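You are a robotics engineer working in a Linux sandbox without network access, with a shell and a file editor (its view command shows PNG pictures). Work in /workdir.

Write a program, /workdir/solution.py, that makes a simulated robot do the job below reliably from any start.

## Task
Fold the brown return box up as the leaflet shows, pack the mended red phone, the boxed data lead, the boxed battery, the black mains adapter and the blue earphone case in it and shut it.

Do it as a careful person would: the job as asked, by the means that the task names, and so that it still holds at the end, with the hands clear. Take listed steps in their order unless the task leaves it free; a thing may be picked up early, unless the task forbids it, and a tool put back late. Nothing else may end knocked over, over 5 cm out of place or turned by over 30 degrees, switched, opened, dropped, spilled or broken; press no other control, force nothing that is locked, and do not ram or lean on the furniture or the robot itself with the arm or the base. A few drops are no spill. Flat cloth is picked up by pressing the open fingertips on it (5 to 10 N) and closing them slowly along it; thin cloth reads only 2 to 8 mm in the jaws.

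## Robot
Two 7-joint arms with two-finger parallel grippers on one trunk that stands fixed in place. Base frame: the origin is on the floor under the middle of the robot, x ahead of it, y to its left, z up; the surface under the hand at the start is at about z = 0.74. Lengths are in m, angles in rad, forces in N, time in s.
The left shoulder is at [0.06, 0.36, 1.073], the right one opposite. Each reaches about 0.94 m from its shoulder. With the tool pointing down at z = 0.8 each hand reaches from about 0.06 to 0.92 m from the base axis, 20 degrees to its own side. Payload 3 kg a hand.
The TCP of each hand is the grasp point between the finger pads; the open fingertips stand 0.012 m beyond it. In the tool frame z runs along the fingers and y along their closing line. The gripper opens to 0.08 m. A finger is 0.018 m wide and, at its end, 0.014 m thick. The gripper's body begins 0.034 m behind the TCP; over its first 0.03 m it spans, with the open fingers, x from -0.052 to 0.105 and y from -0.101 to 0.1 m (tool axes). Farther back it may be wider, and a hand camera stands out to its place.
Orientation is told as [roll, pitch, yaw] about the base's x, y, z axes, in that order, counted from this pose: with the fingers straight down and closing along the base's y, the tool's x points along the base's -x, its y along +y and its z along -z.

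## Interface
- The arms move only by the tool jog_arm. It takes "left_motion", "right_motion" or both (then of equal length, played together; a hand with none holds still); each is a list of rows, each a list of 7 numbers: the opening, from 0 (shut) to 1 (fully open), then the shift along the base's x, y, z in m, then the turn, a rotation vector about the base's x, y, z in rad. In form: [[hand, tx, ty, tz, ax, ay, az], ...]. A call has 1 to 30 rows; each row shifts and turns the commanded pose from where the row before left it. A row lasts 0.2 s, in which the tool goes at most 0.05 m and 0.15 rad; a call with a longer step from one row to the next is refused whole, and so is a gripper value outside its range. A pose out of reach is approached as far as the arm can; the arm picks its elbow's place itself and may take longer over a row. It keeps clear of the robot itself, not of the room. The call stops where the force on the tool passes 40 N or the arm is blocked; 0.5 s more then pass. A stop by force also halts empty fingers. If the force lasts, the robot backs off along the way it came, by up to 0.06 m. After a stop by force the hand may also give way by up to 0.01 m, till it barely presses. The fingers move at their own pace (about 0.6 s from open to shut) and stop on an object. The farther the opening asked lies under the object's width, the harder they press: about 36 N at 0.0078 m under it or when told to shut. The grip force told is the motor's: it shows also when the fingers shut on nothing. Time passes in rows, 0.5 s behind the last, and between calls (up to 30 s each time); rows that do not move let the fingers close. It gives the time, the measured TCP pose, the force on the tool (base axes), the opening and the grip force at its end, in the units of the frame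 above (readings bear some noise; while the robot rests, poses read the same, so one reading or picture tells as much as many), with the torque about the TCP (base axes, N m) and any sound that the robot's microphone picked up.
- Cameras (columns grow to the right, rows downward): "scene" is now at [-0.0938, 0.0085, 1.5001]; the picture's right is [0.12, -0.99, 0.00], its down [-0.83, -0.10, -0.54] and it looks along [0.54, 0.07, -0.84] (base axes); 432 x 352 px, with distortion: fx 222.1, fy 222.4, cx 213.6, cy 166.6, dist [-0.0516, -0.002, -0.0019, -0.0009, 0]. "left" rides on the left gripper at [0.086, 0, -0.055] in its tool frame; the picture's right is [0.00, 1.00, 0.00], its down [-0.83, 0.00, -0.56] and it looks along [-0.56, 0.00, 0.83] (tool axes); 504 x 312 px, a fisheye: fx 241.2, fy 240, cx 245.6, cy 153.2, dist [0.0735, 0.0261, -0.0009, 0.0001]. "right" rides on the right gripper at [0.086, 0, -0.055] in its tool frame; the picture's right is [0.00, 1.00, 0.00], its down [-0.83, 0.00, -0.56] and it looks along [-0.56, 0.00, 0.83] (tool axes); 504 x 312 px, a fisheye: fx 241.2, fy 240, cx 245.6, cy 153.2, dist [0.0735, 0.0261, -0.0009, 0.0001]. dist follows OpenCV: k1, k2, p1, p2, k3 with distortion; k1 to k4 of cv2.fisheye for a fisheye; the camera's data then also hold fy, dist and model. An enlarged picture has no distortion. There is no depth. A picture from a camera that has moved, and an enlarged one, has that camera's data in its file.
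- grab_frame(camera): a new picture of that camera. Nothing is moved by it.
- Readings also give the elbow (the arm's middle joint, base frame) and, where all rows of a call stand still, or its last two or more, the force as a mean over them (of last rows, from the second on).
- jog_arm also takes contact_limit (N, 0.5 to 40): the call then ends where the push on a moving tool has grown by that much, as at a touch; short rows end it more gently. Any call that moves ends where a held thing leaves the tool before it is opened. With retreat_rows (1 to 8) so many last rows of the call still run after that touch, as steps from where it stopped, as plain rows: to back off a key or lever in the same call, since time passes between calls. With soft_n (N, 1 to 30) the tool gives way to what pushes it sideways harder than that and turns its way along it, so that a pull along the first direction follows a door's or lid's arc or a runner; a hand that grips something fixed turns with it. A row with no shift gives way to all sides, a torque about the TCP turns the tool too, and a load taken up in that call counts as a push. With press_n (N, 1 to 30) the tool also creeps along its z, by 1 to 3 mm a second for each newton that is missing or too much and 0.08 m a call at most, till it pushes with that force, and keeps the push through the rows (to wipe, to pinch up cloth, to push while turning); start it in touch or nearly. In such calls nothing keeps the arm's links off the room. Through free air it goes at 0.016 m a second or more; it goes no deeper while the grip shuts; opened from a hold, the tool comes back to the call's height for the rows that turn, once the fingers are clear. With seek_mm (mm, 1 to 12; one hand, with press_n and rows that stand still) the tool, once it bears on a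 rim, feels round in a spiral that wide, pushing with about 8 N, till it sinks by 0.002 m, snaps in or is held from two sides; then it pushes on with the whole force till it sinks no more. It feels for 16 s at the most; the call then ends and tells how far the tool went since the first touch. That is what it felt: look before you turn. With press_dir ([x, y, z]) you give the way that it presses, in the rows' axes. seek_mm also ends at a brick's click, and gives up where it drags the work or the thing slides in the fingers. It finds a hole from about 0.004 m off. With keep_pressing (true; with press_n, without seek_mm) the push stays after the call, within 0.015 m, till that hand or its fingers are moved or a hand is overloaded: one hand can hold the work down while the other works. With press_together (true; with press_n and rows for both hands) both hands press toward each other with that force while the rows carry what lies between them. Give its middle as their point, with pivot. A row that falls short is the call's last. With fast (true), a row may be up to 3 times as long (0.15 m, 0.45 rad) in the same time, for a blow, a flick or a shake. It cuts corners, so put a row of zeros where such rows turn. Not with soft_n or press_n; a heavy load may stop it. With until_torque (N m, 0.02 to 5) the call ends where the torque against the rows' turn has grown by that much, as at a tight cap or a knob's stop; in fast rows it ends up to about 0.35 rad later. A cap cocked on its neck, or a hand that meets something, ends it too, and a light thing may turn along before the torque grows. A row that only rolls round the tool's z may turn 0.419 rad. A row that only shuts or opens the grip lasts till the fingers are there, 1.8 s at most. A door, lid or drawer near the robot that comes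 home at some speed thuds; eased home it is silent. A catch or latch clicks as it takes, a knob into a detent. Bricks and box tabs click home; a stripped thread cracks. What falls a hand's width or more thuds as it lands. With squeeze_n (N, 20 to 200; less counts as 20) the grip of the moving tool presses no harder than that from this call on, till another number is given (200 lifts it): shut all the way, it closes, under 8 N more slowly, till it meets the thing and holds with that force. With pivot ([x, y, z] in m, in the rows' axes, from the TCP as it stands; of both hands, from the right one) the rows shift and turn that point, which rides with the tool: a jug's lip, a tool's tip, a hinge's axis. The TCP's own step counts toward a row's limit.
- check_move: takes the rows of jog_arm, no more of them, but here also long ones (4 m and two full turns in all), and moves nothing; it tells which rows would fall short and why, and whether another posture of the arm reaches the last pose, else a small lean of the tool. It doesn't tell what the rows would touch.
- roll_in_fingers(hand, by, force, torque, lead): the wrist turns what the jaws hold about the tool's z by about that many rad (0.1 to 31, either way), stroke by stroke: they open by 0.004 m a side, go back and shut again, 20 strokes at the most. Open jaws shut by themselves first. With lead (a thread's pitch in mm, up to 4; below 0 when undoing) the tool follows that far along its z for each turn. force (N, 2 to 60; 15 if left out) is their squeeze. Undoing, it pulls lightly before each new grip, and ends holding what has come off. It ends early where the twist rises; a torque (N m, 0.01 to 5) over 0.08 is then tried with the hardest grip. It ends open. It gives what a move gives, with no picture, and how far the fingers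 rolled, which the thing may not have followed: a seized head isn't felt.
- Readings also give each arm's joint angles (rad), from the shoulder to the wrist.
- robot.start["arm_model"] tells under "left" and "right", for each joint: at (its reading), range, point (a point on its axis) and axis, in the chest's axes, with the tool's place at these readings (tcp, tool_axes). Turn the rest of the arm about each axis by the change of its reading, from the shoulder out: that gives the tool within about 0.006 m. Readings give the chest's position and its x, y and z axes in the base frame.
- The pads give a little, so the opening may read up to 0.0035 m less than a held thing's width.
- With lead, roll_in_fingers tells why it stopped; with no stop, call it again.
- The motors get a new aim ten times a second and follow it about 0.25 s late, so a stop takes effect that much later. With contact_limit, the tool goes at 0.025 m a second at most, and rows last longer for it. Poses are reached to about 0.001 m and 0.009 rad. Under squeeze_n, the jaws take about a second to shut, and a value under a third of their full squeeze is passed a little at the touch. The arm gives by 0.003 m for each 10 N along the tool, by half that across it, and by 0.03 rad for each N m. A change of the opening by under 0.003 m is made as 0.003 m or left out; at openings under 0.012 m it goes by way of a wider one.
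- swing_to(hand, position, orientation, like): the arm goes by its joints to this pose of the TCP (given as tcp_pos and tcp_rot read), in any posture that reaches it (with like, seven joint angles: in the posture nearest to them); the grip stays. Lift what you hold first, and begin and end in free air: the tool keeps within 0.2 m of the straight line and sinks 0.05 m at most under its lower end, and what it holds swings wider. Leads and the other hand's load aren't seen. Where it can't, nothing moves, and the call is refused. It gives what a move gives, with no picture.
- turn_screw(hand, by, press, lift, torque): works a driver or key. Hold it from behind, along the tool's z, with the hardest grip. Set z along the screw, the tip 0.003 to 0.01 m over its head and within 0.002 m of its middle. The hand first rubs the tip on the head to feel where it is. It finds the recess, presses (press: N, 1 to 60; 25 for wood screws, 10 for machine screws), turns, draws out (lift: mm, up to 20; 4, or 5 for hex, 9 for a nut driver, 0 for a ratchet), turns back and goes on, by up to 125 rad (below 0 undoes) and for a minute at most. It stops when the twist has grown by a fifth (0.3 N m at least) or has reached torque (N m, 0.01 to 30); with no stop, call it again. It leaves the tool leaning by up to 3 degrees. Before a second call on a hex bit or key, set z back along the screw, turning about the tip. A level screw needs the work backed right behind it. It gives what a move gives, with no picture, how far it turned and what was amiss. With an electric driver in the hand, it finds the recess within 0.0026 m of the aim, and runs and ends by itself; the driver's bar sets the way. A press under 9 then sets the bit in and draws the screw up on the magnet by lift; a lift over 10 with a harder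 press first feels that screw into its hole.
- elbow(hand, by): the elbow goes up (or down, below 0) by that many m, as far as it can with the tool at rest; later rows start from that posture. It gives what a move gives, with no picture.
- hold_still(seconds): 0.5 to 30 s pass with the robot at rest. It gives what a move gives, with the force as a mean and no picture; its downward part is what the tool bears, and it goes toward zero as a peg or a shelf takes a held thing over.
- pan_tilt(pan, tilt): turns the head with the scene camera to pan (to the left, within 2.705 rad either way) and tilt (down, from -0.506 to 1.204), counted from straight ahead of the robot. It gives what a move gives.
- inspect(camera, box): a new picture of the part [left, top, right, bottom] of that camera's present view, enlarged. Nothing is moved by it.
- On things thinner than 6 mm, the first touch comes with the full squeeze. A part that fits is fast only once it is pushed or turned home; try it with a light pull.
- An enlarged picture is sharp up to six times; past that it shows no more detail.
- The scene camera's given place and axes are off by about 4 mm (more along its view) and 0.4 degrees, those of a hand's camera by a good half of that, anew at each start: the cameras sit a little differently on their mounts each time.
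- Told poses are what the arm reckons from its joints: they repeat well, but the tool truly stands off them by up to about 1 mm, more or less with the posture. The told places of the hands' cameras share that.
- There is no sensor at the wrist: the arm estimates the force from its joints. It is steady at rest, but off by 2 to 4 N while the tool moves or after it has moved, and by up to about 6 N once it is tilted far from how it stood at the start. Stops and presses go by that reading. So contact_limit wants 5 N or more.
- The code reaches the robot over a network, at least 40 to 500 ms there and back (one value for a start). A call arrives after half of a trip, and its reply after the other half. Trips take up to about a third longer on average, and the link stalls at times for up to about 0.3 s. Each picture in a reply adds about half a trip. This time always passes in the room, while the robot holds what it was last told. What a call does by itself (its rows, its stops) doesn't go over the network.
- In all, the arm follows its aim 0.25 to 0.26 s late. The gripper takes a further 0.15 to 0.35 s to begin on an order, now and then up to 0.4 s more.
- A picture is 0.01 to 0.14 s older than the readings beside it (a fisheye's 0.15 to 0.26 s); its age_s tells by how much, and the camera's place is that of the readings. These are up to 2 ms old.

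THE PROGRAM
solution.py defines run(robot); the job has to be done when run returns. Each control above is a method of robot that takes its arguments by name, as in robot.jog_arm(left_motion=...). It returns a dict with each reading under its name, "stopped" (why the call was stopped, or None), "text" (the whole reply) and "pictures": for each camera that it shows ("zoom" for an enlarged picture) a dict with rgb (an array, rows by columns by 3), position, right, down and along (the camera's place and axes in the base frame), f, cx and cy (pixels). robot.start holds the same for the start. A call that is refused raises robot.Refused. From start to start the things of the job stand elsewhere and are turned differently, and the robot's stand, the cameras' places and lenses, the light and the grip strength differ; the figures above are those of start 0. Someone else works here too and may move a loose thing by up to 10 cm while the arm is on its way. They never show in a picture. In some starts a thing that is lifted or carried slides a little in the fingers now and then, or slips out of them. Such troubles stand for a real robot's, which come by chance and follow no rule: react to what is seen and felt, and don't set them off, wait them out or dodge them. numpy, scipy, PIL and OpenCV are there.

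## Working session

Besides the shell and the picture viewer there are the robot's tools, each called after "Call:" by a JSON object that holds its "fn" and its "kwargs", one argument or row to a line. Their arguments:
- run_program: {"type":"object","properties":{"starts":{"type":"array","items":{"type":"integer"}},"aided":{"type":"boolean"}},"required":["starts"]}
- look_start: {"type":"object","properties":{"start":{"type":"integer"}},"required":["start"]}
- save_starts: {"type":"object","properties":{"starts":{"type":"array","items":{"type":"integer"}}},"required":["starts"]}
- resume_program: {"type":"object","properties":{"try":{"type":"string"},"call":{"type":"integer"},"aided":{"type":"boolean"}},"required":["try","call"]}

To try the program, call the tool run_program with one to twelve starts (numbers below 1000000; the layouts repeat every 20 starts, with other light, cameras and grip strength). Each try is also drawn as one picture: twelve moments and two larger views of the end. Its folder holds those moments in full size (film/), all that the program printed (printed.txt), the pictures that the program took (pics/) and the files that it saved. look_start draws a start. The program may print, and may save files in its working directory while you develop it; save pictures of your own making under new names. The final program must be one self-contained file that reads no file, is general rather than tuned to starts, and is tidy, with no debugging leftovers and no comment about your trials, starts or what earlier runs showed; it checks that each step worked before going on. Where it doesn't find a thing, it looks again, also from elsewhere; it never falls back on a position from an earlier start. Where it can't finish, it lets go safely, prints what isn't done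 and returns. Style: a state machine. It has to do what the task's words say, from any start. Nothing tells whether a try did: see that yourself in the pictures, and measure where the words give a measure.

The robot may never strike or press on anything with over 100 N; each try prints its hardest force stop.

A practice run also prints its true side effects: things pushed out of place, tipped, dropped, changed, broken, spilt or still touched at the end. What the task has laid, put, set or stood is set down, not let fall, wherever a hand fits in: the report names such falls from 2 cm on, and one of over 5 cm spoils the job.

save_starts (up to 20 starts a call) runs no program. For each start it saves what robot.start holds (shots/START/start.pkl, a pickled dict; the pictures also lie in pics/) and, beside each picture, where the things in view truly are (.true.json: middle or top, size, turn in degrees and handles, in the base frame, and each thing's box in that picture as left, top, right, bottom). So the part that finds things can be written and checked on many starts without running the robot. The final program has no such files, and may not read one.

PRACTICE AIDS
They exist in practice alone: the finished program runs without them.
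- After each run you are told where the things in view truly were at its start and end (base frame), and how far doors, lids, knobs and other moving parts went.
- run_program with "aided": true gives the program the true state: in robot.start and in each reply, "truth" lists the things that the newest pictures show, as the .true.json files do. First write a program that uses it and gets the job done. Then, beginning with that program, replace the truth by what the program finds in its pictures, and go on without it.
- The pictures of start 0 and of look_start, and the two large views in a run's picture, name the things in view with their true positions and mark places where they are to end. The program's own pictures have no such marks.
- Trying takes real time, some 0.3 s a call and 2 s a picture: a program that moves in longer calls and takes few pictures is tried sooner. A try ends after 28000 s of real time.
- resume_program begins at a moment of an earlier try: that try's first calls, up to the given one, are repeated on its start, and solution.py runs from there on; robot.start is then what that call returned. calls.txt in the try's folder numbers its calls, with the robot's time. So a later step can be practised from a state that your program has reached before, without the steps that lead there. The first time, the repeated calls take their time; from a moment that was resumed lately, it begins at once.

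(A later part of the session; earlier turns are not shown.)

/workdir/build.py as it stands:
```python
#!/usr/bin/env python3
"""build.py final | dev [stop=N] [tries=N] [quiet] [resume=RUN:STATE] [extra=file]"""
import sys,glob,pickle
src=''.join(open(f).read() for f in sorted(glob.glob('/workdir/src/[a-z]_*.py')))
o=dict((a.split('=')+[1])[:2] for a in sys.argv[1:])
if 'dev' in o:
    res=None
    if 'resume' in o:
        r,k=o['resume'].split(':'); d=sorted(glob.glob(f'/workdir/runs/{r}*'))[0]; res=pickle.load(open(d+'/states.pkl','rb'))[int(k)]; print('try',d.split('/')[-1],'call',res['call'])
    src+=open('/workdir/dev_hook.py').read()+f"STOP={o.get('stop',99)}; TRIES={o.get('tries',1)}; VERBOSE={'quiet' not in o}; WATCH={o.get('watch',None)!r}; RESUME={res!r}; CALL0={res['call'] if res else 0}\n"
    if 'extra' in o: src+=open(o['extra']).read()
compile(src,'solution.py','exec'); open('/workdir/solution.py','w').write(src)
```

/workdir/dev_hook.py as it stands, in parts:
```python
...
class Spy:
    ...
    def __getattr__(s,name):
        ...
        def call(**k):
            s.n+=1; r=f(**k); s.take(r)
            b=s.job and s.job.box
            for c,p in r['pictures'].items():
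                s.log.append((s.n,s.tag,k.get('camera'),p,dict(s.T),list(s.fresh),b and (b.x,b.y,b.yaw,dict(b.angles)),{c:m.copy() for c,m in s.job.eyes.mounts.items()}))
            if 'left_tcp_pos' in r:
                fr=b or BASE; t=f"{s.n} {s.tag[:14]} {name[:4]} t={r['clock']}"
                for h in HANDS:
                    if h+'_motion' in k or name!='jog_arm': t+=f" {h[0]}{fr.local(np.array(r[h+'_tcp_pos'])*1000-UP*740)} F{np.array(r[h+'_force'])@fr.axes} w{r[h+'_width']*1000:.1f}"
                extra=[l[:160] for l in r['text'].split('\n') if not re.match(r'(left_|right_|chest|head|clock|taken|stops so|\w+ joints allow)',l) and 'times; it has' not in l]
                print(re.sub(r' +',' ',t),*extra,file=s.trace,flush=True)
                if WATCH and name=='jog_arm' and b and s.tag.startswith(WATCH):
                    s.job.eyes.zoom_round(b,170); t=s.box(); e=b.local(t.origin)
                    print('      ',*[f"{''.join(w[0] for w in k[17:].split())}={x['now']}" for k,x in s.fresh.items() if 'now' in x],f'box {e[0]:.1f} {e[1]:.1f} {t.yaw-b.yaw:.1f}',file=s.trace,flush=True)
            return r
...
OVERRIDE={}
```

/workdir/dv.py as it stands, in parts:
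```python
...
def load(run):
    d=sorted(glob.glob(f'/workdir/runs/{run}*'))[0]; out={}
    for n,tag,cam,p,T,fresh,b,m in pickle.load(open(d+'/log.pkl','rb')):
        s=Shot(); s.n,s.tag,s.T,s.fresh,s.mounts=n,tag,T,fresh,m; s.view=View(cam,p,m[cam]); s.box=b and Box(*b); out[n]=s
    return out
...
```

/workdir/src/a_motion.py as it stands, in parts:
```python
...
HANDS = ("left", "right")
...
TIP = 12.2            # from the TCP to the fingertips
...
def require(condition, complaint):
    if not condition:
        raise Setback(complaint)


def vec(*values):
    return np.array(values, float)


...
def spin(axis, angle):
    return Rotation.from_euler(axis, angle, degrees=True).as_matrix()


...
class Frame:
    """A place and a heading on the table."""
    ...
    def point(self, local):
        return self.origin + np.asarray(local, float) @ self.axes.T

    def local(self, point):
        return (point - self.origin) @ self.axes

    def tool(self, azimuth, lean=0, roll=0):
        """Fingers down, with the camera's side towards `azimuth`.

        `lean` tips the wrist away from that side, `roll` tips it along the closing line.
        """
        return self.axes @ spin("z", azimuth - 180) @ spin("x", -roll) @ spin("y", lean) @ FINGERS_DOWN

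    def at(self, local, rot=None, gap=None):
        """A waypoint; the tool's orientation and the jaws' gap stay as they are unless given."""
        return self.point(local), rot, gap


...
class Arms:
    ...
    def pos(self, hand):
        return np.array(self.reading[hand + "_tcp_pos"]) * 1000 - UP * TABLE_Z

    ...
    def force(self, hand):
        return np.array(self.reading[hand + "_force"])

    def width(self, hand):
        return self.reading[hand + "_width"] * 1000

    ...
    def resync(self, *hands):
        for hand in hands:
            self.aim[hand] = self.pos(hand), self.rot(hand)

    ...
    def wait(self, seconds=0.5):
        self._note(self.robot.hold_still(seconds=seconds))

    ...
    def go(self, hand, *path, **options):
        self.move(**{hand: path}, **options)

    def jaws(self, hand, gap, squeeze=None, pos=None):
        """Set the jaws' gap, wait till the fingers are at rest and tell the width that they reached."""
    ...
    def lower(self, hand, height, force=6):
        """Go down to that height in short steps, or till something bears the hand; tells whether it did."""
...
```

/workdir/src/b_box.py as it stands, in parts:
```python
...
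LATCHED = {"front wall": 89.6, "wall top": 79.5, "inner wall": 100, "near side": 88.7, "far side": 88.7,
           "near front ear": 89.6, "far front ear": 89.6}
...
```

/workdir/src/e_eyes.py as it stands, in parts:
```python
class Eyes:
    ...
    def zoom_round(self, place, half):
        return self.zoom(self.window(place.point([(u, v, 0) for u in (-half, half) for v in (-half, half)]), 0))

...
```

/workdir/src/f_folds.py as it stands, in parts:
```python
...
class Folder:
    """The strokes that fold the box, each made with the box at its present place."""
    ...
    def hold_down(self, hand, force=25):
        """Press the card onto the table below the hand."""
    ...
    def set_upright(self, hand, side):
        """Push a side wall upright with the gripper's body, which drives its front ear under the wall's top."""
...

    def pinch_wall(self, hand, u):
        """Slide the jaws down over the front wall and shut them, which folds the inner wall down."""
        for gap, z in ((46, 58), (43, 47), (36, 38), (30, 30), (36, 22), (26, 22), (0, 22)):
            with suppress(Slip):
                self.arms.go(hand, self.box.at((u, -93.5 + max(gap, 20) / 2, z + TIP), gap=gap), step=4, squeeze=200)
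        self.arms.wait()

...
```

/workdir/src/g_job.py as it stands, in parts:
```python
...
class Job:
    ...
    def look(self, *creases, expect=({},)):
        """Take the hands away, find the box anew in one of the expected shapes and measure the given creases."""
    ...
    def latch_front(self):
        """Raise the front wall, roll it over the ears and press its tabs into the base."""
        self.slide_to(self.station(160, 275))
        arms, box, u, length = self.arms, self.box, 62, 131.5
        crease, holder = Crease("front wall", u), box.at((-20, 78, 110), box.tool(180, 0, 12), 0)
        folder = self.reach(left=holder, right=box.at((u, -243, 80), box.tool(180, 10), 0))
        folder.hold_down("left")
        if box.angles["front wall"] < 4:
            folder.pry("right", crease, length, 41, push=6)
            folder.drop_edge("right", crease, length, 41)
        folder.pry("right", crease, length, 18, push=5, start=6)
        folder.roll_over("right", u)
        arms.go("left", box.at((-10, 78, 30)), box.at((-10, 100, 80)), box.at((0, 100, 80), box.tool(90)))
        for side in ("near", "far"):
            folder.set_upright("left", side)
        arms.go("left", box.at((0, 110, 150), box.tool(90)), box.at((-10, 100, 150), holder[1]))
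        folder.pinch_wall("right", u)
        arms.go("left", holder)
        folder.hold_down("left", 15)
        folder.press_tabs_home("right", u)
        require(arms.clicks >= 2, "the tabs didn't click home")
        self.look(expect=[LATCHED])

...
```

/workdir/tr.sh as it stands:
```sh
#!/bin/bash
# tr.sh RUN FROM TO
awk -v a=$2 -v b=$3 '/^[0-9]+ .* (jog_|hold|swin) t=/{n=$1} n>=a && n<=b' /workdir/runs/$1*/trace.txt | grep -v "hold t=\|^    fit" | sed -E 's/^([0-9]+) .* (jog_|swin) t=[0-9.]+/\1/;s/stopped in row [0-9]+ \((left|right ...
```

```bash
cd /workdir; cat > x1.py <<'E'
def _o(job,robot):
    arms,box,u=job.arms,job.box,62
    arms.resync(*HANDS); arms.gap={'left':0,'right':0}
    v=box.local(arms.pos('right'))[1]
    arms.go('right',box.at((u,v,36),box.tool(180,10)),turn=1.7)
    with suppress(Slip): arms.go('right',box.at((u,v,36),box.tool(180,10),11),turn=1.7)
    arms.wait()
    for z in (34,32,30,28,26,24):
        with suppress(Slip): arms.go('right',box.at((u,v,z)),step=2)
        if arms.force('right')[2]>28 or arms.clicks>=2: break
    with suppress(Slip): arms.go('right',(None,None,0))
    arms.wait()
    with suppress(Slip): arms.go('right',(None,None,40))
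OVERRIDE[7]=_o
E
./build.py dev resume=069_start9:7 watch=roll stop=8 extra=x1.py
```

```text
try 069_start9 call 211
```

Call:
{"fn": "resume_program", "kwargs": {
  "try": "069_start9",
  "call": 282,
  "aided": true
}}

```text
start 9: the program ran to its end; ended at 501 s after 24 calls; force stops 0; side effects: return box is still touched; return box inner is still touched; return box roll is still touched; picture: runs/072_start9/film.png
truly, at the start (base frame, m): brown return box middle [0.426, 0.219, 0.741], turned -9.0 degrees; mended red phone middle [0.326, -0.093, 0.752], turned -90.0 degrees; brown return box inside top [0.427, 0.22, 0.743], turned -9.0 degrees; boxed data lead middle [0.401, -0.075, 0.752], turned -90.0 degrees; boxed battery middle [0.475, -0.113, 0.752], turned -90.0 degrees; black mains adapter middle [0.546, -0.069, 0.754], turned -90.0 degrees; blue earphone case middle [0.596, -0.131, 0.753], turned -90.0 degrees; box leaflet middle [0.774, 0.215, 0.873], turned -86.0 degrees; white charging lead middle [0.567, -0.21, 0.742]; black charging lead middle [0.567, -0.334, 0.742]; wide plug middle [0.667, -0.236, 0.744], turned -90.0 degrees; brown return box right back ear middle [0.586, 0.311, 0.741], turned to 0.0 degrees (shut 90.0, open 0.0); round pin plug middle [0.67, -0.308, 0.744], turned -90.0 degrees; brown return box right side middle [0.567, 0.195, 0.741], turned to 0.0 degrees (shut 90.0, open 0.0); small flat plug middle [0.666, -0.184, 0.744], turned -90.0 degrees; wide plug middle [0.667, -0.36, 0.744], turned -90.0 degrees
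truly, at the end (base frame, m): brown return box middle [0.507, 0.255, 0.741], turned 0.0 degrees; mended red phone middle [0.326, -0.093, 0.752], turned -90.0 degrees; brown return box inside top [0.507, 0.256, 0.743], turned 0.0 degrees; boxed data lead middle [0.401, -0.075, 0.752], turned -90.0 degrees; boxed battery middle [0.475, -0.113, 0.752], turned -90.0 degrees; black mains adapter middle [0.546, -0.069, 0.754], turned -90.0 degrees; blue earphone case middle [0.596, -0.131, 0.753], turned -90.0 degrees; brown return box right front ear middle [0.59, 0.166, 0.773], turned to 89.5 degrees (shut 90.0, open 0.0); brown return box back wall middle [0.507, 0.377, 0.741], turned to 0.0 degrees (shut 90.0, open 0.0); brown return box front wall middle [0.507, 0.162, 0.772], turned to 88.9 degrees (shut 90.0, open 0.0); brown return box inner wall middle [0.507, 0.179, 0.778], turned to 101.9 degrees (shut 90.0, open 0.0); brown return box left back ear middle [0.424, 0.344, 0.773], turned to 88.8 degrees (shut 90.0, open 0.0); brown return box wall top middle [0.507, 0.165, 0.804], turned to 57.6 degrees (shut 90.0, open 0.0); brown return box right side middle [0.62, 0.254, 0.772], turned to 87.7 degrees (shut 90.0, open 0.0); brown return box right back ear middle [0.591, 0.344, 0.773], turned to 87.8 degrees (shut 90.0, open 0.0); brown return box left side middle [0.394, 0.255, 0.772], turned to 87.7 degrees (shut 90.0, open 0.0)
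truly, parts that move: brown return box right back ear turns from 90 (shut) to 0 (open) degrees: 0 at the start, 0 to 87.9 on the way, 87.8 at the end; brown return box right side turns from 90 (shut) to 0 (open) degrees: 0 at the start, 0 to 88.4 on the way, 87.7 at the end; brown return box right front ear turns from 90 (shut) to 0 (open) degrees: 94.8 at the start, 89.4 to 102.7 on the way, 89.5 at the end; brown return box inner wall turns from 90 (shut) to 0 (open) degrees: 13.6 at the start, 13.6 to 120.1 on the way, 101.9 at the end; brown return box wall top turns from 90 (shut) to 0 (open) degrees: 64.3 at the start, 51.8 to 70.2 on the way, 57.6 at the end; brown return box front wall turns from 90 (shut) to 0 (open) degrees: 90.6 at the start, 88.5 to 91 on the way, 88.9 at the end; brown return box left back ear turns from 90 (shut) to 0 (open) degrees: 89.1 at the start, 88.8 to 89.1 on the way, 88.8 at the end; brown return box back wall turns from 90 (shut) to 0 (open) degrees: 0 at the start, -0.1 to 0.4 on the way, 0 at the end
7 roll the front wall over @211
end state 8/18 calls 235 clock 500.6 real 57
```

```bash
cd /workdir; ./tr.sh 072 211 380 150
```

```text
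212 r[61.5 -86.5 36.3] F[-7.7 2.9 6.6] w9.0
       rfe=90.0 bw=0.0 iw=119.3 fw=90.4 lbe=88.8 wt=60.3 rs=88.0 rbe=87.8 ls=88.0 box -0.3 2.4 -0.2
216 r[61.5 -86. 36.1] F[-0.2 4.2 0.5] w11.9
       rfe=89.9 bw=0.0 iw=119.5 fw=90.4 lbe=88.8 wt=57.5 rs=87.8 rbe=87.8 ls=87.8 box -0.3 2.4 -0.2
219 r[62.1 -85.9 35.9] F[-5.6 3.8 6.8] w11.9
       rfe=89.9 bw=0.0 iw=119.2 fw=90.3 lbe=88.8 wt=58.0 rs=87.9 rbe=87.8 ls=87.9 box -0.3 2.4 -0.2
221 r[62.4 -85.7 35.6] F[-8.6 1.1 11.] w11.6
       rfe=89.9 bw=0.0 iw=116.7 fw=90.3 lbe=88.8 wt=60.4 rs=87.9 rbe=87.8 ls=87.9 box -0.3 2.4 -0.2
223 r[62.7 -85.3 35.4] F[-9.8 1.4 15.] w11.6
       rfe=89.9 bw=0.0 iw=113.6 fw=90.3 lbe=88.8 wt=63.3 rs=88.0 rbe=87.8 ls=88.0 box -0.3 2.4 -0.2
225 r[63.1 -85.3 35.] F[-8.8 2.2 16.7] w11.3
       rfe=90.2 bw=0.0 iw=109.6 fw=90.4 lbe=88.8 wt=67.9 rs=88.2 rbe=87.8 ls=88.2 box -0.3 2.4 -0.2
227 r[63.6 -85.3 34.6] F[-11.1 -0.5 20.6] w11.5
       rfe=90.1 bw=0.0 iw=108.7 fw=90.4 lbe=88.8 wt=68.7 rs=88.3 rbe=87.8 ls=88.3 box -0.3 2.4 -0.2
229 r[63.8 -85.2 34.5] F[-13.4 -2.5 24.6] w11.5
       rfe=90.1 bw=0.0 iw=108.6 fw=90.4 lbe=88.8 wt=68.8 rs=88.3 rbe=87.8 ls=88.3 box -0.3 2.4 -0.2
231 r[63.7 -86. 34.6] F[-11.6 -3.9 24.5] w9.2
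       rfe=90.0 bw=0.0 iw=109.8 fw=90.4 lbe=88.8 wt=70.2 rs=88.4 rbe=87.8 ls=88.4 box -0.3 3.4 -0.2
234 r[64. -85.8 36.] F[-1.9 2.5 3.1] w40.5
       rfe=89.5 bw=0.0 fw=88.9 iw=101.9 lbe=88.8 wt=57.6 rs=87.7 rbe=87.8 ls=87.7 box -0.3 3.4 -0.2
```

```bash
cd /workdir; python3 - <<'E'
import re
p='src/f_folds.py'; s=open(p).read()
i=s.index('    def pinch_wall(')
s=s[:i]+'''    def straddle(self, hand, u, stages):
        """Take the jaws through (gap, height) stages, with the outer finger against the front wall."""
        for gap, z in stages:
            with suppress(Slip):
                self.arms.go(hand, self.box.at((u, -93.5 + max(gap, 20) / 2, z + TIP), self.box.tool(180, 10), gap),
                             step=4, turn=1.7, squeeze=200)

    def pinch_wall(self, hand, u):
        """Press the wall's top flat with the gripper's body, then shut the jaws, which folds the inner wall down."""
        self.straddle(hand, u, [(36, 24)])
        self.arms.lower(hand, 10 + TIP, force=18)
        self.straddle(hand, u, [(36, 22), (26, 22), (0, 22)])
        self.arms.wait()

    def rock_tabs_home(self, hand, u):
        """Rock the shut jaws: one way they work the inner wall upright, the other way they draw its tabs down."""
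        arms, box = self.arms, self.box
        for roll in (3, 6, 9, 12, 15, 0, -4, -7.5):
            if roll <= 9 or arms.width(hand) > 13:
                place = vec(u, -93.5, 22) + spin("x", roll) @ (0, arms.width(hand) / 2, TIP)
                with suppress(Slip):
                    arms.go(hand, box.at(place, box.tool(180, 10, -roll)), turn=1.7)
'''
open(p,'w').write(s)
p='src/g_job.py'; s=open(p).read()
a=s.index('        folder.pinch_wall("right", u)'); b=s.index('        self.look(expect=[LATCHED])')
s=s[:a]+'''        folder.straddle("right", u, ((46, 58), (43, 47), (36, 38), (30, 30)))
        arms.go("left", holder)
        folder.hold_down("left", 15)
        arms.clicks = 0
        for stroke in range(6):
            if stroke % 2 == 0:
                folder.pinch_wall("right", u)
            folder.rock_tabs_home("right", u)
            if arms.clicks >= 2:
                break
        arms.jaws("right", 40)
        require(arms.clicks >= 2, "the tabs didn't click home")
'''+s[b:]
open(p,'w').write(s)
E
cat > x1.py <<'E'
def _o(job,robot):
    arms,box,u=job.arms,job.box,62
    arms.resync(*HANDS); arms.gap={'left':0,'right':0}
    folder=Folder(arms,box)
    for stroke in range(4):
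        if stroke % 2 == 0:
            folder.pinch_wall("right", u)
        folder.rock_tabs_home("right", u)
        if arms.clicks >= 2:
            break
    arms.jaws("right", 40)
OVERRIDE[7]=_o
E
./build.py dev resume=069_start9:7 watch=roll stop=8 extra=x1.py
```

```text
try 069_start9 call 211
```

Call:
{"fn": "resume_program", "kwargs": {
  "try": "069_start9",
  "call": 282,
  "aided": true
}}

```text
start 9: the program ran to its end; ended at 527 s after 64 calls; force stops 1, the hardest at 40 N; side effects: return box is still touched; return box front is still touched; return box inner is still touched; picture: runs/073_start9/film.png
truly, at the start (base frame, m): brown return box middle [0.426, 0.219, 0.741], turned -9.0 degrees; mended red phone middle [0.326, -0.093, 0.752], turned -90.0 degrees; brown return box inside top [0.427, 0.22, 0.743], turned -9.0 degrees; boxed data lead middle [0.401, -0.075, 0.752], turned -90.0 degrees; boxed battery middle [0.475, -0.113, 0.752], turned -90.0 degrees; black mains adapter middle [0.546, -0.069, 0.754], turned -90.0 degrees; blue earphone case middle [0.596, -0.131, 0.753], turned -90.0 degrees; box leaflet middle [0.774, 0.215, 0.873], turned -86.0 degrees; white charging lead middle [0.567, -0.21, 0.742]; black charging lead middle [0.567, -0.334, 0.742]; wide plug middle [0.667, -0.236, 0.744], turned -90.0 degrees; brown return box right back ear middle [0.586, 0.311, 0.741], turned to 0.0 degrees (shut 90.0, open 0.0); round pin plug middle [0.67, -0.308, 0.744], turned -90.0 degrees; brown return box right side middle [0.567, 0.195, 0.741], turned to 0.0 degrees (shut 90.0, open 0.0); small flat plug middle [0.666, -0.184, 0.744], turned -90.0 degrees; wide plug middle [0.667, -0.36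, 0.744], turned -90.0 degrees
truly, at the end (base frame, m): brown return box middle [0.508, 0.256, 0.742], turned 0.0 degrees; mended red phone middle [0.326, -0.093, 0.752], turned -90.0 degrees; brown return box inside top [0.508, 0.258, 0.743], turned 0.0 degrees; boxed data lead middle [0.401, -0.075, 0.752], turned -90.0 degrees; boxed battery middle [0.475, -0.113, 0.752], turned -90.0 degrees; black mains adapter middle [0.546, -0.069, 0.754], turned -90.0 degrees; blue earphone case middle [0.596, -0.131, 0.753], turned -90.0 degrees; brown return box back wall middle [0.507, 0.378, 0.741], turned to 0.2 degrees (shut 90.0, open 0.0); brown return box inner wall middle [0.508, 0.171, 0.776], turned to 114.6 degrees (shut 90.0, open 0.0); brown return box front wall middle [0.508, 0.165, 0.773], turned to 90.4 degrees (shut 90.0, open 0.0); brown return box left back ear middle [0.424, 0.344, 0.773], turned to 88.8 degrees (shut 90.0, open 0.0); brown return box wall top middle [0.508, 0.168, 0.805], turned to 65.2 degrees (shut 90.0, open 0.0); brown return box right side middle [0.62, 0.257, 0.772], turned to 88.1 degrees (shut 90.0, open 0.0); brown return box right back ear middle [0.59, 0.346, 0.773], turned to 87.8 degrees (shut 90.0, open 0.0); brown return box left side middle [0.395, 0.255, 0.772], turned to 88.1 degrees (shut 90.0, open 0.0); brown return box left front ear middle [0.425, 0.167, 0.774], turned to 89.9 degrees (shut 90.0, open 0.0)
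truly, parts that move: brown return box right back ear turns from 90 (shut) to 0 (open) degrees: 0 at the start, 0 to 87.8 on the way, 87.8 at the end; brown return box right side turns from 90 (shut) to 0 (open) degrees: 0 at the start, 0 to 88.1 on the way, 88.1 at the end; brown return box back wall turns from 90 (shut) to 0 (open) degrees: 0.4 at the start, 0 to 0.4 on the way, 0.2 at the end; brown return box inner wall turns from 90 (shut) to 0 (open) degrees: 118.3 at the start, 89.4 to 119.8 on the way, 114.6 at the end; brown return box front wall turns from 90 (shut) to 0 (open) degrees: 90.4 at the start, 88.9 to 90.5 on the way, 90.4 at the end; brown return box left back ear turns from 90 (shut) to 0 (open) degrees: 88.8 at the start, 88.8 to 88.8 on the way, 88.8 at the end; brown return box wall top turns from 90 (shut) to 0 (open) degrees: 61.4 at the start, 53.6 to 65.4 on the way, 65.2 at the end; brown return box left side turns from 90 (shut) to 0 (open) degrees: 88 at the start, 86.7 to 88.1 on the way, 88.1 at the end
7 roll the front wall over @211
!! 7 roll the front wall over @274: stopped in row 1 (left hand): the force on the tool passed its limit at 40 N (the readings are from after the stop); the commanded pose is now the mea
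   q [-0.358, 0.438, 0.386, 2.58, 0.319, 0.154, -0.318] [0.552, 1.112, 0.36, 1.122, -0.262, 1.087, 0.874]
   {'iw': 114.6, 'fw': 90.4, 'lbe': 88.8, 'wt': 65.2, 'rs': 88.1, 'rbe': 87.8, 'ls': 88.1, 'lfe': 90.0}
end state 7/18 calls 275 clock 526.5 real 129
```

```bash
cd /workdir; ./tr.sh 073 211 380 150
```

```text
212 r[64.3 -77.2 36.2] F[-1.9 0.9 5.3] w36.3
       bw=0.0 iw=98.8 fw=89.9 lbe=88.8 wt=53.6 rs=86.7 rbe=87.8 ls=86.7 lfe=91.1 box -0.3 2.4 -0.2
216 r[64.4 -76.7 36.1] F[-2.2 0.6 8.] w36.3
       bw=0.0 iw=98.3 fw=90.3 lbe=88.8 wt=53.6 rs=86.7 rbe=87.8 ls=86.7 lfe=91.7 box -0.3 2.4 -0.2
218 r[64.8 -76.2 35.9] F[-3.8 -0.7 12.6] w36.3
       bw=0.0 iw=96.8 fw=90.5 lbe=88.8 wt=54.7 rs=86.7 rbe=87.8 ls=86.7 lfe=92.1 box -0.3 2.4 -0.2
220 r[65.1 -75.9 35.7] F[-6.9 -3.1 16.2] w36.3
       bw=0.0 iw=94.8 fw=90.5 lbe=88.8 wt=56.6 rs=86.8 rbe=87.8 ls=86.8 lfe=92.2 box -0.3 2.4 -0.2
222 r[65.3 -75.6 35.5] F[-6.9 -3.3 19.] w36.3
       bw=0.0 iw=92.9 fw=90.5 lbe=88.8 wt=58.4 rs=86.9 rbe=87.8 ls=86.9 lfe=92.3 box -0.3 2.4 -0.2
224 r[65.5 -75.3 35.3] F[-9.3 -5.7 23.5] w36.3
       bw=0.0 iw=90.5 fw=90.5 lbe=88.8 wt=60.6 rs=87.0 rbe=87.8 ls=87.0 lfe=92.4 box -0.3 2.4 -0.2
226 r[64.8 -76.4 35.5] F[-2. 1.1 8.3] w36.3
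       bw=0.0 iw=91.2 fw=89.5 lbe=88.8 wt=61.1 rs=87.0 rbe=87.8 ls=87.0 lfe=90.8 box -0.3 2.4 -0.2
228 r[64.5 -79.4 35.7] F[1. 9.2 5.1] w25.5
       bw=0.0 iw=100.8 fw=89.0 lbe=88.8 wt=59.4 rs=87.1 rbe=87.8 ls=87.1 lfe=89.5 box -0.3 2.4 -0.2
230 r[64.6 -85.6 35.2] F[-3.8 0.3 8.7] w9.1
       bw=0.0 iw=115.2 fw=90.4 lbe=88.8 wt=64.6 rs=88.1 rbe=87.8 ls=88.1 lfe=89.9 box -0.3 3.4 -0.2
233 r[62.9 -87.2 35.7] F[1.6 13.8 -0.2] w9.1
       bw=0.0 iw=117.0 fw=90.3 lbe=88.8 wt=62.7 rs=88.1 rbe=87.8 ls=88.1 lfe=89.8 box -1.3 2.4 -0.8
235 r[62.9 -87.4 35.7] F[-0.5 13.1 4.4] w9.7
       bw=0.0 iw=118.4 fw=90.3 lbe=88.8 wt=61.2 rs=88.1 rbe=87.8 ls=88.1 lfe=89.9 box -1.3 2.4 -0.8
237 r[62.9 -87.5 35.5] F[-1.1 14.4 2.2] w10.5
       bw=0.0 iw=119.1 fw=90.4 lbe=88.8 wt=60.5 rs=88.1 rbe=87.8 ls=88.1 lfe=89.9 box -1.3 2.4 -0.8
239 r[62.8 -87.4 35.9] F[-4.9 6.4 6.4] w9.0
       bw=0.0 iw=117.4 fw=90.3 lbe=88.8 wt=62.3 rs=88.1 rbe=87.8 ls=88.1 lfe=89.9 box -1.3 2.4 -0.8
241 r[62.9 -87.4 35.9] F[-5.2 3. 7.1] w9.7
       bw=0.0 iw=116.3 fw=90.4 lbe=88.8 wt=63.4 rs=88.1 rbe=87.8 ls=88.1 lfe=90.0 box -1.3 2.4 -0.8
243 r[63. -87.1 35.7] F[-8.5 -1.3 9.] w10.8
       bw=0.0 iw=115.5 fw=90.4 lbe=88.8 wt=64.2 rs=88.1 rbe=87.8 ls=88.1 lfe=90.0 box -0.3 2.4 -0.2
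245 r[63.1 -87.2 35.9] F[-1.2 11.1 3.6] w9.0
       bw=0.0 iw=119.5 fw=90.4 lbe=88.8 wt=60.0 rs=88.1 rbe=87.8 ls=88.1 lfe=90.0 box -0.3 2.4 -0.2
247 r[63.1 -87.3 35.7] F[-1.2 14. 5.2] w9.7
       bw=0.0 iw=119.7 fw=90.4 lbe=88.8 wt=59.9 rs=88.0 rbe=87.8 ls=88.1 lfe=89.9 box -0.3 2.4 -0.2
249 r[63. -87.5 35.5] F[0.6 13.3 2.2] w10.6
       bw=0.0 iw=119.8 fw=90.4 lbe=88.8 wt=59.8 rs=88.0 rbe=87.8 ls=88.0 lfe=89.9 box -0.3 2.4 -0.2
251 r[63. -87.3 35.9] F[-3.2 5.6 7.] w9.0
       bw=0.0 iw=117.7 fw=90.3 lbe=88.8 wt=61.9 rs=88.1 rbe=87.8 ls=88.1 lfe=89.9 box -0.3 2.4 -0.2
253 r[63.1 -87.3 35.9] F[-5.7 3.5 5.] w9.7
       bw=0.0 iw=116.4 fw=90.4 lbe=88.8 wt=63.3 rs=88.1 rbe=87.8 ls=88.1 lfe=90.0 box -0.3 2.4 -0.2
255 r[63.2 -87. 35.7] F[-6.6 -0.3 8.6] w10.6
       bw=0.0 iw=115.4 fw=90.4 lbe=88.8 wt=64.4 rs=88.1 rbe=87.8 ls=88.1 lfe=90.0 box -0.3 2.4 -0.2
257 r[64.8 -76.8 36.] F[-0.4 -0.8 5.1] w35.8
       bw=0.0 iw=96.8 fw=90.5 lbe=88.8 wt=55.0 rs=86.8 rbe=87.8 ls=86.8 lfe=92.1 box -0.3 2.4 -0.2
259 r[64.9 -76.8 36.] F[-2.8 -0.2 8.8] w35.8
       bw=0.0 iw=96.7 fw=90.5 lbe=88.8 wt=55.0 rs=86.7 rbe=87.8 ls=86.7 lfe=92.1 box -0.3 2.4 -0.2
261 r[65.1 -76.5 35.7] F[-5.7 -3.2 13.2] w35.8
       bw=0.0 iw=95.3 fw=90.5 lbe=88.8 wt=56.2 rs=86.8 rbe=87.8 ls=86.8 lfe=92.2 box -0.3 2.4 -0.2
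263 r[65.3 -76.3 35.6] F[-5.5 -3.9 16.1] w35.8
       bw=0.0 iw=93.5 lbe=88.8 fw=90.5 wt=57.9 rs=86.8 rbe=87.8 ls=86.8 lfe=92.3 box -0.3 2.4 -0.2
265 r[65.5 -76.1 35.3] F[-7.9 -6.1 20.5] w35.8
       bw=0.0 iw=91.2 lbe=88.8 fw=90.5 wt=60.0 rs=86.9 rbe=87.8 ls=86.9 lfe=92.4 box -0.3 2.4 -0.2
267 r[65.7 -75.9 35.1] F[-9.9 -6.1 23.9] w35.8
       bw=0.0 iw=89.4 lbe=88.8 fw=90.5 wt=61.8 rs=87.0 rbe=87.8 ls=87.0 lfe=92.4 box -0.3 2.4 -0.2
269 r[65.3 -76.6 35.4] F[-0.5 1.2 7.6] w36.0
       bw=0.0 iw=90.0 lbe=88.8 fw=90.0 wt=61.8 rs=87.1 rbe=87.8 ls=87.1 lfe=91.7 box -0.3 2.4 -0.2
271 r[64.9 -79.2 35.5] F[1.5 9.2 4.8] w26.7
       bw=0.0 iw=98.3 fw=88.9 lbe=88.8 wt=60.7 rs=87.1 rbe=87.8 ls=87.1 lfe=89.5 box -0.3 2.4 -0.2
273 r[66.3 -84.5 35.7] F[-1. -1. 0.5] w9.1 the force on the tool passed its limit at 40 N 
       bw=0.2 iw=114.6 fw=90.4 lbe=88.8 wt=65.3 rs=88.0 rbe=87.8 ls=88.0 lfe=89.9 box 0.7 4.4 0.5
!! 7 roll the front wall over @274: the force on the tool passed its limit at 40 N 
```

```bash
cd /workdir; cat > x1.py <<'E'
def _o(job,robot):
    arms,box,u=job.arms,job.box,62
    arms.resync(*HANDS); arms.gap={'left':0,'right':46}
    arms.aim['right']=(box.point((62,-70,91)),box.tool(180,10))
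    folder=Folder(arms,box)
    holder=box.at((-20, 78, 110), box.tool(180, 0, 12), 0)
    arms.go("left", box.at((-10, 78, 30)), box.at((-10, 100, 80)), box.at((0, 100, 80), box.tool(90)))
    for side in ("near", "far"):
        folder.set_upright("left", side)
    arms.go("left", box.at((0, 110, 150), box.tool(90)), box.at((-10, 100, 150), holder[1]))
    folder.straddle("right", u, ((46,70),(46,64),(46, 58), (43, 47), (36, 38), (30, 30)))
OVERRIDE[7]=_o
E
python3 - <<'E'
p='/workdir/dev_hook.py'; s=open(p).read()
s=s.replace("""*[f"{''.join(w[0] for w in k[17:].split())}={x['now']}" for k,x in s.fresh.items() if 'now' in x]""","""*sorted(f"{''.join(w[0] for w in k[17:].split())}={x['now']}" for k,x in s.fresh.items() if 'now' in x and (WATCH!='roll' or 'back' not in k))""")
s=s.replace("s.job.eyes.zoom_round(b,170)","s.job.eyes.zoom_round(Frame(*b.point((0,-60,0))[:2]) if WATCH=='roll' else b,125 if WATCH=='roll' else 170)")
open(p,'w').write(s)
E
./build.py dev resume=069_start9:7 watch=roll stop=8 extra=x1.py
```

```text
try 069_start9 call 211
```

Call:
{"fn": "resume_program", "kwargs": {
  "try": "069_start9",
  "call": 251,
  "aided": true
}}

```text
start 9: the program ran to its end; ended at 451 s after 17 calls; force stops 1, the hardest at 50 N; side effects: return box inner is still touched; picture: runs/074_start9/film.png
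truly, at the start (base frame, m): brown return box middle [0.426, 0.219, 0.741], turned -9.0 degrees; mended red phone middle [0.326, -0.093, 0.752], turned -90.0 degrees; brown return box inside top [0.427, 0.22, 0.743], turned -9.0 degrees; boxed data lead middle [0.401, -0.075, 0.752], turned -90.0 degrees; boxed battery middle [0.475, -0.113, 0.752], turned -90.0 degrees; black mains adapter middle [0.546, -0.069, 0.754], turned -90.0 degrees; blue earphone case middle [0.596, -0.131, 0.753], turned -90.0 degrees; box leaflet middle [0.774, 0.215, 0.873], turned -86.0 degrees; white charging lead middle [0.567, -0.21, 0.742]; black charging lead middle [0.567, -0.334, 0.742]; wide plug middle [0.667, -0.236, 0.744], turned -90.0 degrees; brown return box right back ear middle [0.586, 0.311, 0.741], turned to 0.0 degrees (shut 90.0, open 0.0); round pin plug middle [0.67, -0.308, 0.744], turned -90.0 degrees; brown return box right side middle [0.567, 0.195, 0.741], turned to 0.0 degrees (shut 90.0, open 0.0); small flat plug middle [0.666, -0.184, 0.744], turned -90.0 degrees; wide plug middle [0.667, -0.36, 0.744], turned -90.0 degrees
truly, at the end (base frame, m): brown return box middle [0.507, 0.254, 0.741], turned 1.0 degrees; mended red phone middle [0.326, -0.093, 0.752], turned -90.0 degrees; brown return box inside top [0.507, 0.256, 0.743], turned 1.0 degrees; boxed data lead middle [0.401, -0.075, 0.752], turned -90.0 degrees; boxed battery middle [0.475, -0.113, 0.752], turned -90.0 degrees; black mains adapter middle [0.546, -0.069, 0.754], turned -90.0 degrees; blue earphone case middle [0.596, -0.131, 0.753], turned -90.0 degrees; brown return box back wall middle [0.506, 0.376, 0.742], turned to 0.0 degrees (shut 90.0, open 0.0); brown return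 box right front ear middle [0.599, 0.178, 0.777], turned to 112.2 degrees (shut 90.0, open 0.0); brown return box inner wall middle [0.508, 0.198, 0.812], turned to 13.6 degrees (shut 90.0, open 0.0); brown return box wall top middle [0.508, 0.166, 0.804], turned to 62.5 degrees (shut 90.0, open 0.0); brown return box right back ear middle [0.595, 0.344, 0.777], turned to 88.3 degrees (shut 90.0, open 0.0); brown return box front wall middle [0.508, 0.163, 0.772], turned to 90.7 degrees (shut 90.0, open 0.0); brown return box left back ear middle [0.423, 0.342, 0.774], turned to 89.0 degrees (shut 90.0, open 0.0); brown return box right side middle [0.625, 0.255, 0.772], turned to 79.2 degrees (shut 90.0, open 0.0); brown return box left side middle [0.394, 0.253, 0.772], turned to 86.9 degrees (shut 90.0, open 0.0)
truly, parts that move: brown return box right back ear turns from 90 (shut) to 0 (open) degrees: 0 at the start, 0 to 88.5 on the way, 88.3 at the end; brown return box right side turns from 90 (shut) to 0 (open) degrees: 0 at the start, 0 to 79.2 on the way, 79.2 at the end; brown return box left lid wing turns from 90 (shut) to 0 (open) degrees: 0 at the start, 0 to 0 on the way, 0 at the end; brown return box lid flap turns from 90 (shut) to 0 (open) degrees: 0 at the start, 0 to 0 on the way, 0 at the end; brown return box lid turns from 90 (shut) to 0 (open) degrees: 0 at the start, 0 to 0 on the way, -0 at the end; brown return box left back ear turns from 90 (shut) to 0 (open) degrees: 89 at the start, 89 to 91.6 on the way, 89 at the end; brown return box back wall turns from 90 (shut) to 0 (open) degrees: -0 at the start, -0 to 0.7 on the way, 0 at the end; brown return box inner wall turns from 90 (shut) to 0 (open) degrees: -0 at the start, -0.7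 to 15.4 on the way, 13.6 at the end
7 roll the front wall over @211
!! 7 roll the front wall over @227: stopped in row 4 (left hand): the force on the tool passed its limit at 50 N (the readings are from after the stop); the commanded pose is now the mea
   q [-0.346, 0.4, 0.344, 2.424, -0.283, 0.51, -1.325] [0.531, 1.035, 0.408, 1.131, -0.248, 1.148, 0.878]
   {'rfe': 112.2, 'iw': 13.6, 'wt': 62.5, 'rbe': 88.3, 'fw': 90.7, 'lbe': 89.0, 'rs': 79.2, 'ls': 86.9}
end state 7/18 calls 228 clock 450.8 real 30
```

```bash
cd /workdir; ./tr.sh 074 211 380 150
```

```text
212 l[-1.7 99.1 72.2] F[1.6 1.3 0.1] w0.0
       fw=93.9 iw=15.4 ls=78.4 rfe=116.1 rs=78.2 wt=56.2 box -0.3 1.4 0.5
216 l[-7.5 88.7 41.6] F[4.3 0.7 7.] w0.0
       fw=93.2 iw=15.4 ls=79.6 rfe=115.5 rs=78.3 wt=57.5 box -0.3 1.4 0.5
218 l[-0.4 88.1 36.9] F[3.3 1.9 14.] w0.0
       fw=91.2 iw=15.4 ls=86.7 rfe=113.4 rs=78.4 wt=60.2 box -0.3 1.4 0.5
220 l[4.2 88.6 34.4] F[-4.3 3.1 17.7] w0.0
       fw=91.0 iw=15.4 ls=91.3 rfe=113.6 rs=78.6 wt=60.8 box -0.3 1.4 0.5
222 l[6.4 87.6 33.2] F[-7.3 2.7 24.1] w0.0
       fw=91.0 iw=15.4 ls=91.3 rfe=113.7 rs=78.7 wt=61.1 box -0.3 1.4 -0.2
224 l[-2. 89.4 54.7] F[-0.5 0.7 0.4] w0.0
       fw=91.0 iw=15.3 ls=90.8 rfe=114.0 rs=78.9 wt=61.6 box -0.3 1.4 -0.2
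226 l[5. 88.9 44.6] F[1.4 -0.8 0.9] w0.0 the force on the tool passed its limit at 50 N 
       fw=90.7 iw=13.6 ls=86.9 rfe=112.2 rs=79.2 wt=62.4 box -0.3 2.4 -0.2
!! 7 roll the front wall over @227: the force on the tool passed its limit at 50 N 
```

```bash
cd /workdir; python3 - <<'E'
p='/workdir/x1.py'; s=open(p).read()
s=s.replace("    folder=Folder(arms,box)\n","    arms.aim['left']=(box.point((-21,77.5,7.5)),box.tool(180,0,12))\n    folder=Folder(arms,box)\n")
open(p,'w').write(s)
E
./build.py dev resume=069_start9:7 watch=roll stop=8 extra=x1.py; grep -h "passed its limit" runs/073*/trace.txt | head -2; ./py <<'E'
import pickle
s=pickle.load(open(sorted(glob.glob('shots/*/start.pkl'))[0],'rb')); print(s.keys())
E
```

```text
try 069_start9 call 211
273 roll the front jog_ t=526.5 r[ 66.3 -84.5 35.7] F[-1. -1. 0.5] w9.1 stopped in row 1 (left hand): the force on the tool passed its limit at 40 N (the readings are from after the stop); the commanded pose is now the measured one
!! 7 roll the front wall over @274: stopped in row 1 (left hand): the force on the tool passed its limit at 40 N (the readings are from after the stop); the commanded pose is now the mea
dict_keys(['stopped', 'text', 'clock', 'left_tcp_pos', 'left_tcp_rot', 'left_force', 'left_ft_torque', 'left_width', 'left_grasp_force', 'left_joint angles', 'left_elbow', 'right_tcp_pos', 'right_tcp_rot', 'right_force', 'right_ft_torque', 'right_width', 'right_grasp_force', 'right_joint angles', 'right_elbow', 'chest position', 'chest axes', 'head pan, tilt', 'pictures', 'arm_model'])
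```

Call:
{"fn": "resume_program", "kwargs": {
  "try": "069_start9",
  "call": 251,
  "aided": true
}}

```text
start 9: the program ran to its end; ended at 470 s after 38 calls; force stops 0; side effects: return box inner is still touched; picture: runs/075_start9/film.png
truly, at the start (base frame, m): brown return box middle [0.426, 0.219, 0.741], turned -9.0 degrees; mended red phone middle [0.326, -0.093, 0.752], turned -90.0 degrees; brown return box inside top [0.427, 0.22, 0.743], turned -9.0 degrees; boxed data lead middle [0.401, -0.075, 0.752], turned -90.0 degrees; boxed battery middle [0.475, -0.113, 0.752], turned -90.0 degrees; black mains adapter middle [0.546, -0.069, 0.754], turned -90.0 degrees; blue earphone case middle [0.596, -0.131, 0.753], turned -90.0 degrees; box leaflet middle [0.774, 0.215, 0.873], turned -86.0 degrees; white charging lead middle [0.567, -0.21, 0.742]; black charging lead middle [0.567, -0.334, 0.742]; wide plug middle [0.667, -0.236, 0.744], turned -90.0 degrees; brown return box right back ear middle [0.586, 0.311, 0.741], turned to 0.0 degrees (shut 90.0, open 0.0); round pin plug middle [0.67, -0.308, 0.744], turned -90.0 degrees; brown return box right side middle [0.567, 0.195, 0.741], turned to 0.0 degrees (shut 90.0, open 0.0); small flat plug middle [0.666, -0.184, 0.744], turned -90.0 degrees; wide plug middle [0.667, -0.36, 0.744], turned -90.0 degrees
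truly, at the end (base frame, m): brown return box middle [0.508, 0.252, 0.741], turned 0.0 degrees; mended red phone middle [0.326, -0.093, 0.752], turned -90.0 degrees; brown return box inside top [0.508, 0.254, 0.743], turned 0.0 degrees; boxed data lead middle [0.401, -0.075, 0.752], turned -90.0 degrees; boxed battery middle [0.475, -0.113, 0.752], turned -90.0 degrees; black mains adapter middle [0.546, -0.069, 0.754], turned -90.0 degrees; blue earphone case middle [0.596, -0.131, 0.753], turned -90.0 degrees; brown return box right front ear middle [0.592, 0.164, 0.773], turned to 89.4 degrees (shut 90.0, open 0.0); brown return box inner wall middle [0.508, 0.18, 0.779], turned to 83.4 degrees (shut 90.0, open 0.0); brown return box front wall middle [0.508, 0.16, 0.772], turned to 88.4 degrees (shut 90.0, open 0.0); brown return box wall top middle [0.508, 0.162, 0.804], turned to 68.6 degrees (shut 90.0, open 0.0); brown return box right side middle [0.621, 0.253, 0.772], turned to 87.3 degrees (shut 90.0, open 0.0); brown return box left back ear middle [0.424, 0.341, 0.773], turned to 89.0 degrees (shut 90.0, open 0.0); brown return box left front ear middle [0.425, 0.163, 0.773], turned to 89.4 degrees (shut 90.0, open 0.0); brown return box back wall middle [0.507, 0.375, 0.742], turned to 0.0 degrees (shut 90.0, open 0.0); brown return box right back ear middle [0.591, 0.342, 0.773], turned to 87.5 degrees (shut 90.0, open 0.0)
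truly, parts that move: brown return box right back ear turns from 90 (shut) to 0 (open) degrees: 0 at the start, 0 to 88.5 on the way, 87.5 at the end; brown return box right side turns from 90 (shut) to 0 (open) degrees: 0 at the start, 0 to 91.3 on the way, 87.3 at the end; brown return box back wall turns from 90 (shut) to 0 (open) degrees: 0 at the start, 0 to 0 on the way, 0 at the end; brown return box right front ear turns from 90 (shut) to 0 (open) degrees: 115.4 at the start, 89.4 to 115.8 on the way, 89.4 at the end; brown return box inner wall turns from 90 (shut) to 0 (open) degrees: 15.1 at the start, 13.1 to 83.4 on the way, 83.4 at the end; brown return box wall top turns from 90 (shut) to 0 (open) degrees: 53.7 at the start, 53.7 to 68.6 on the way, 68.6 at the end; brown return box left back ear turns from 90 (shut) to 0 (open) degrees: 89 at the start, 89 to 90.4 on the way, 89 at the end; brown return box front wall turns from 90 (shut) to 0 (open) degrees: 94.4 at the start, 88 to 94.4 on the way, 88.4 at the end
7 roll the front wall over @211
end state 8/18 calls 249 clock 469.2 real 66
```

```bash
cd /workdir; ./tr.sh 075 211 380 150
```

```text
212 l[-1.5 100. 80.1] F[1.8 1.2 0.5] w0.0
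       fw=93.8 iw=15.4 ls=78.3 rfe=115.8 rs=78.1 wt=56.1 box -0.3 1.4 0.5
216 l[-7.3 90.2 48.4] F[2.1 1.2 0.9] w0.0
       fw=93.5 iw=15.4 ls=78.3 rfe=115.6 rs=78.2 wt=56.7 box -0.3 1.4 0.5
218 l[0.1 89.7 42.6] F[3. 1.4 3.7] w0.0
       fw=93.2 iw=15.4 ls=80.1 rfe=115.4 rs=78.2 wt=57.3 box -0.3 1.4 0.5
220 l[5.8 89.2 39.2] F[-0.1 2.7 6.] w0.0
       fw=91.5 iw=15.4 ls=85.7 rfe=113.7 rs=78.3 wt=59.6 box -0.3 1.4 0.5
222 l[11.2 89.8 36.9] F[1.8 2.5 6.8] w0.0
       fw=91.0 iw=15.4 ls=90.7 rfe=113.4 rs=78.5 wt=60.6 box -0.3 1.4 0.5
224 l[-2.2 90.4 62.9] F[-0.5 0.8 0.4] w0.0
       fw=91.0 iw=15.4 ls=90.8 rfe=113.9 rs=78.8 wt=61.2 box -0.3 1.4 0.5
226 l[4. 90. 48.8] F[2.3 -1. 1.4] w0.0
       fw=91.0 iw=15.3 ls=90.7 rfe=114.0 rs=78.9 wt=61.7 box -0.3 1.4 0.5
228 l[-3.1 90.2 42.9] F[0.4 0.2 3.5] w0.0
       fw=90.9 iw=15.0 ls=90.7 rfe=106.2 rs=82.1 wt=62.7 box -0.3 1.4 0.5
230 l[-9.3 90.1 39.6] F[1.7 0.1 4.6] w0.0
       fw=90.6 iw=14.8 ls=84.2 rfe=96.0 rs=88.1 wt=63.4 box -0.3 1.4 0.5
232 l[-12.6 90.3 37.9] F[2.2 0.2 5.8] w0.0
       fw=90.6 iw=14.5 ls=84.2 rfe=95.5 rs=91.3 wt=63.6 box -0.3 1.4 0.5
234 l[-1.1 90.5 63.6] F[-0.7 1. 1.8] w0.0
       fw=90.6 iw=13.4 ls=84.2 rfe=94.4 rs=86.4 wt=64.5 box -0.3 2.4 0.5
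236 l[-12.1 100.2 150.5] F[2.8 1.4 0.4] w0.0
       fw=90.5 iw=13.1 lfe=98.2 rfe=94.6 rs=86.2 wt=64.8 box 0.7 2.4 0.5
238 r[63. -71.3 83.5] F[-0.6 2.7 6.1] w46.6
       fw=90.4 iw=19.6 lfe=98.0 rfe=94.6 rs=86.2 wt=65.3 box 0.7 2.4 0.5
240 r[63.2 -71.7 79.] F[-1.8 5. 7.4] w46.8
       fw=90.0 iw=25.7 lfe=97.2 rfe=94.3 rs=86.1 wt=66.0 box 0.7 2.4 0.5
242 r[63.1 -71.4 73.] F[-0.7 3.4 8.2] w46.6
       fw=90.6 iw=36.9 lfe=97.6 rfe=95.4 rs=85.9 wt=64.2 box 0.7 2.4 0.5
244 r[63. -73.5 61.6] F[-2.2 2.2 7.1] w42.7
       fw=90.6 iw=55.8 lfe=94.4 rfe=94.4 rs=86.3 wt=65.0 box 0.7 2.4 0.5
246 r[63.5 -76.8 51.1] F[-2.3 4. 5.5] w36.0
       fw=88.0 iw=72.7 lfe=89.4 rfe=89.4 rs=86.9 wt=67.6 box 0.7 2.4 0.5
248 r[63.4 -79.8 43.] F[-0.9 4.9 6.3] w30.2
       fw=88.4 iw=83.4 lfe=89.4 rfe=89.4 rs=87.3 wt=68.5 box 0.7 0.4 0.5
```

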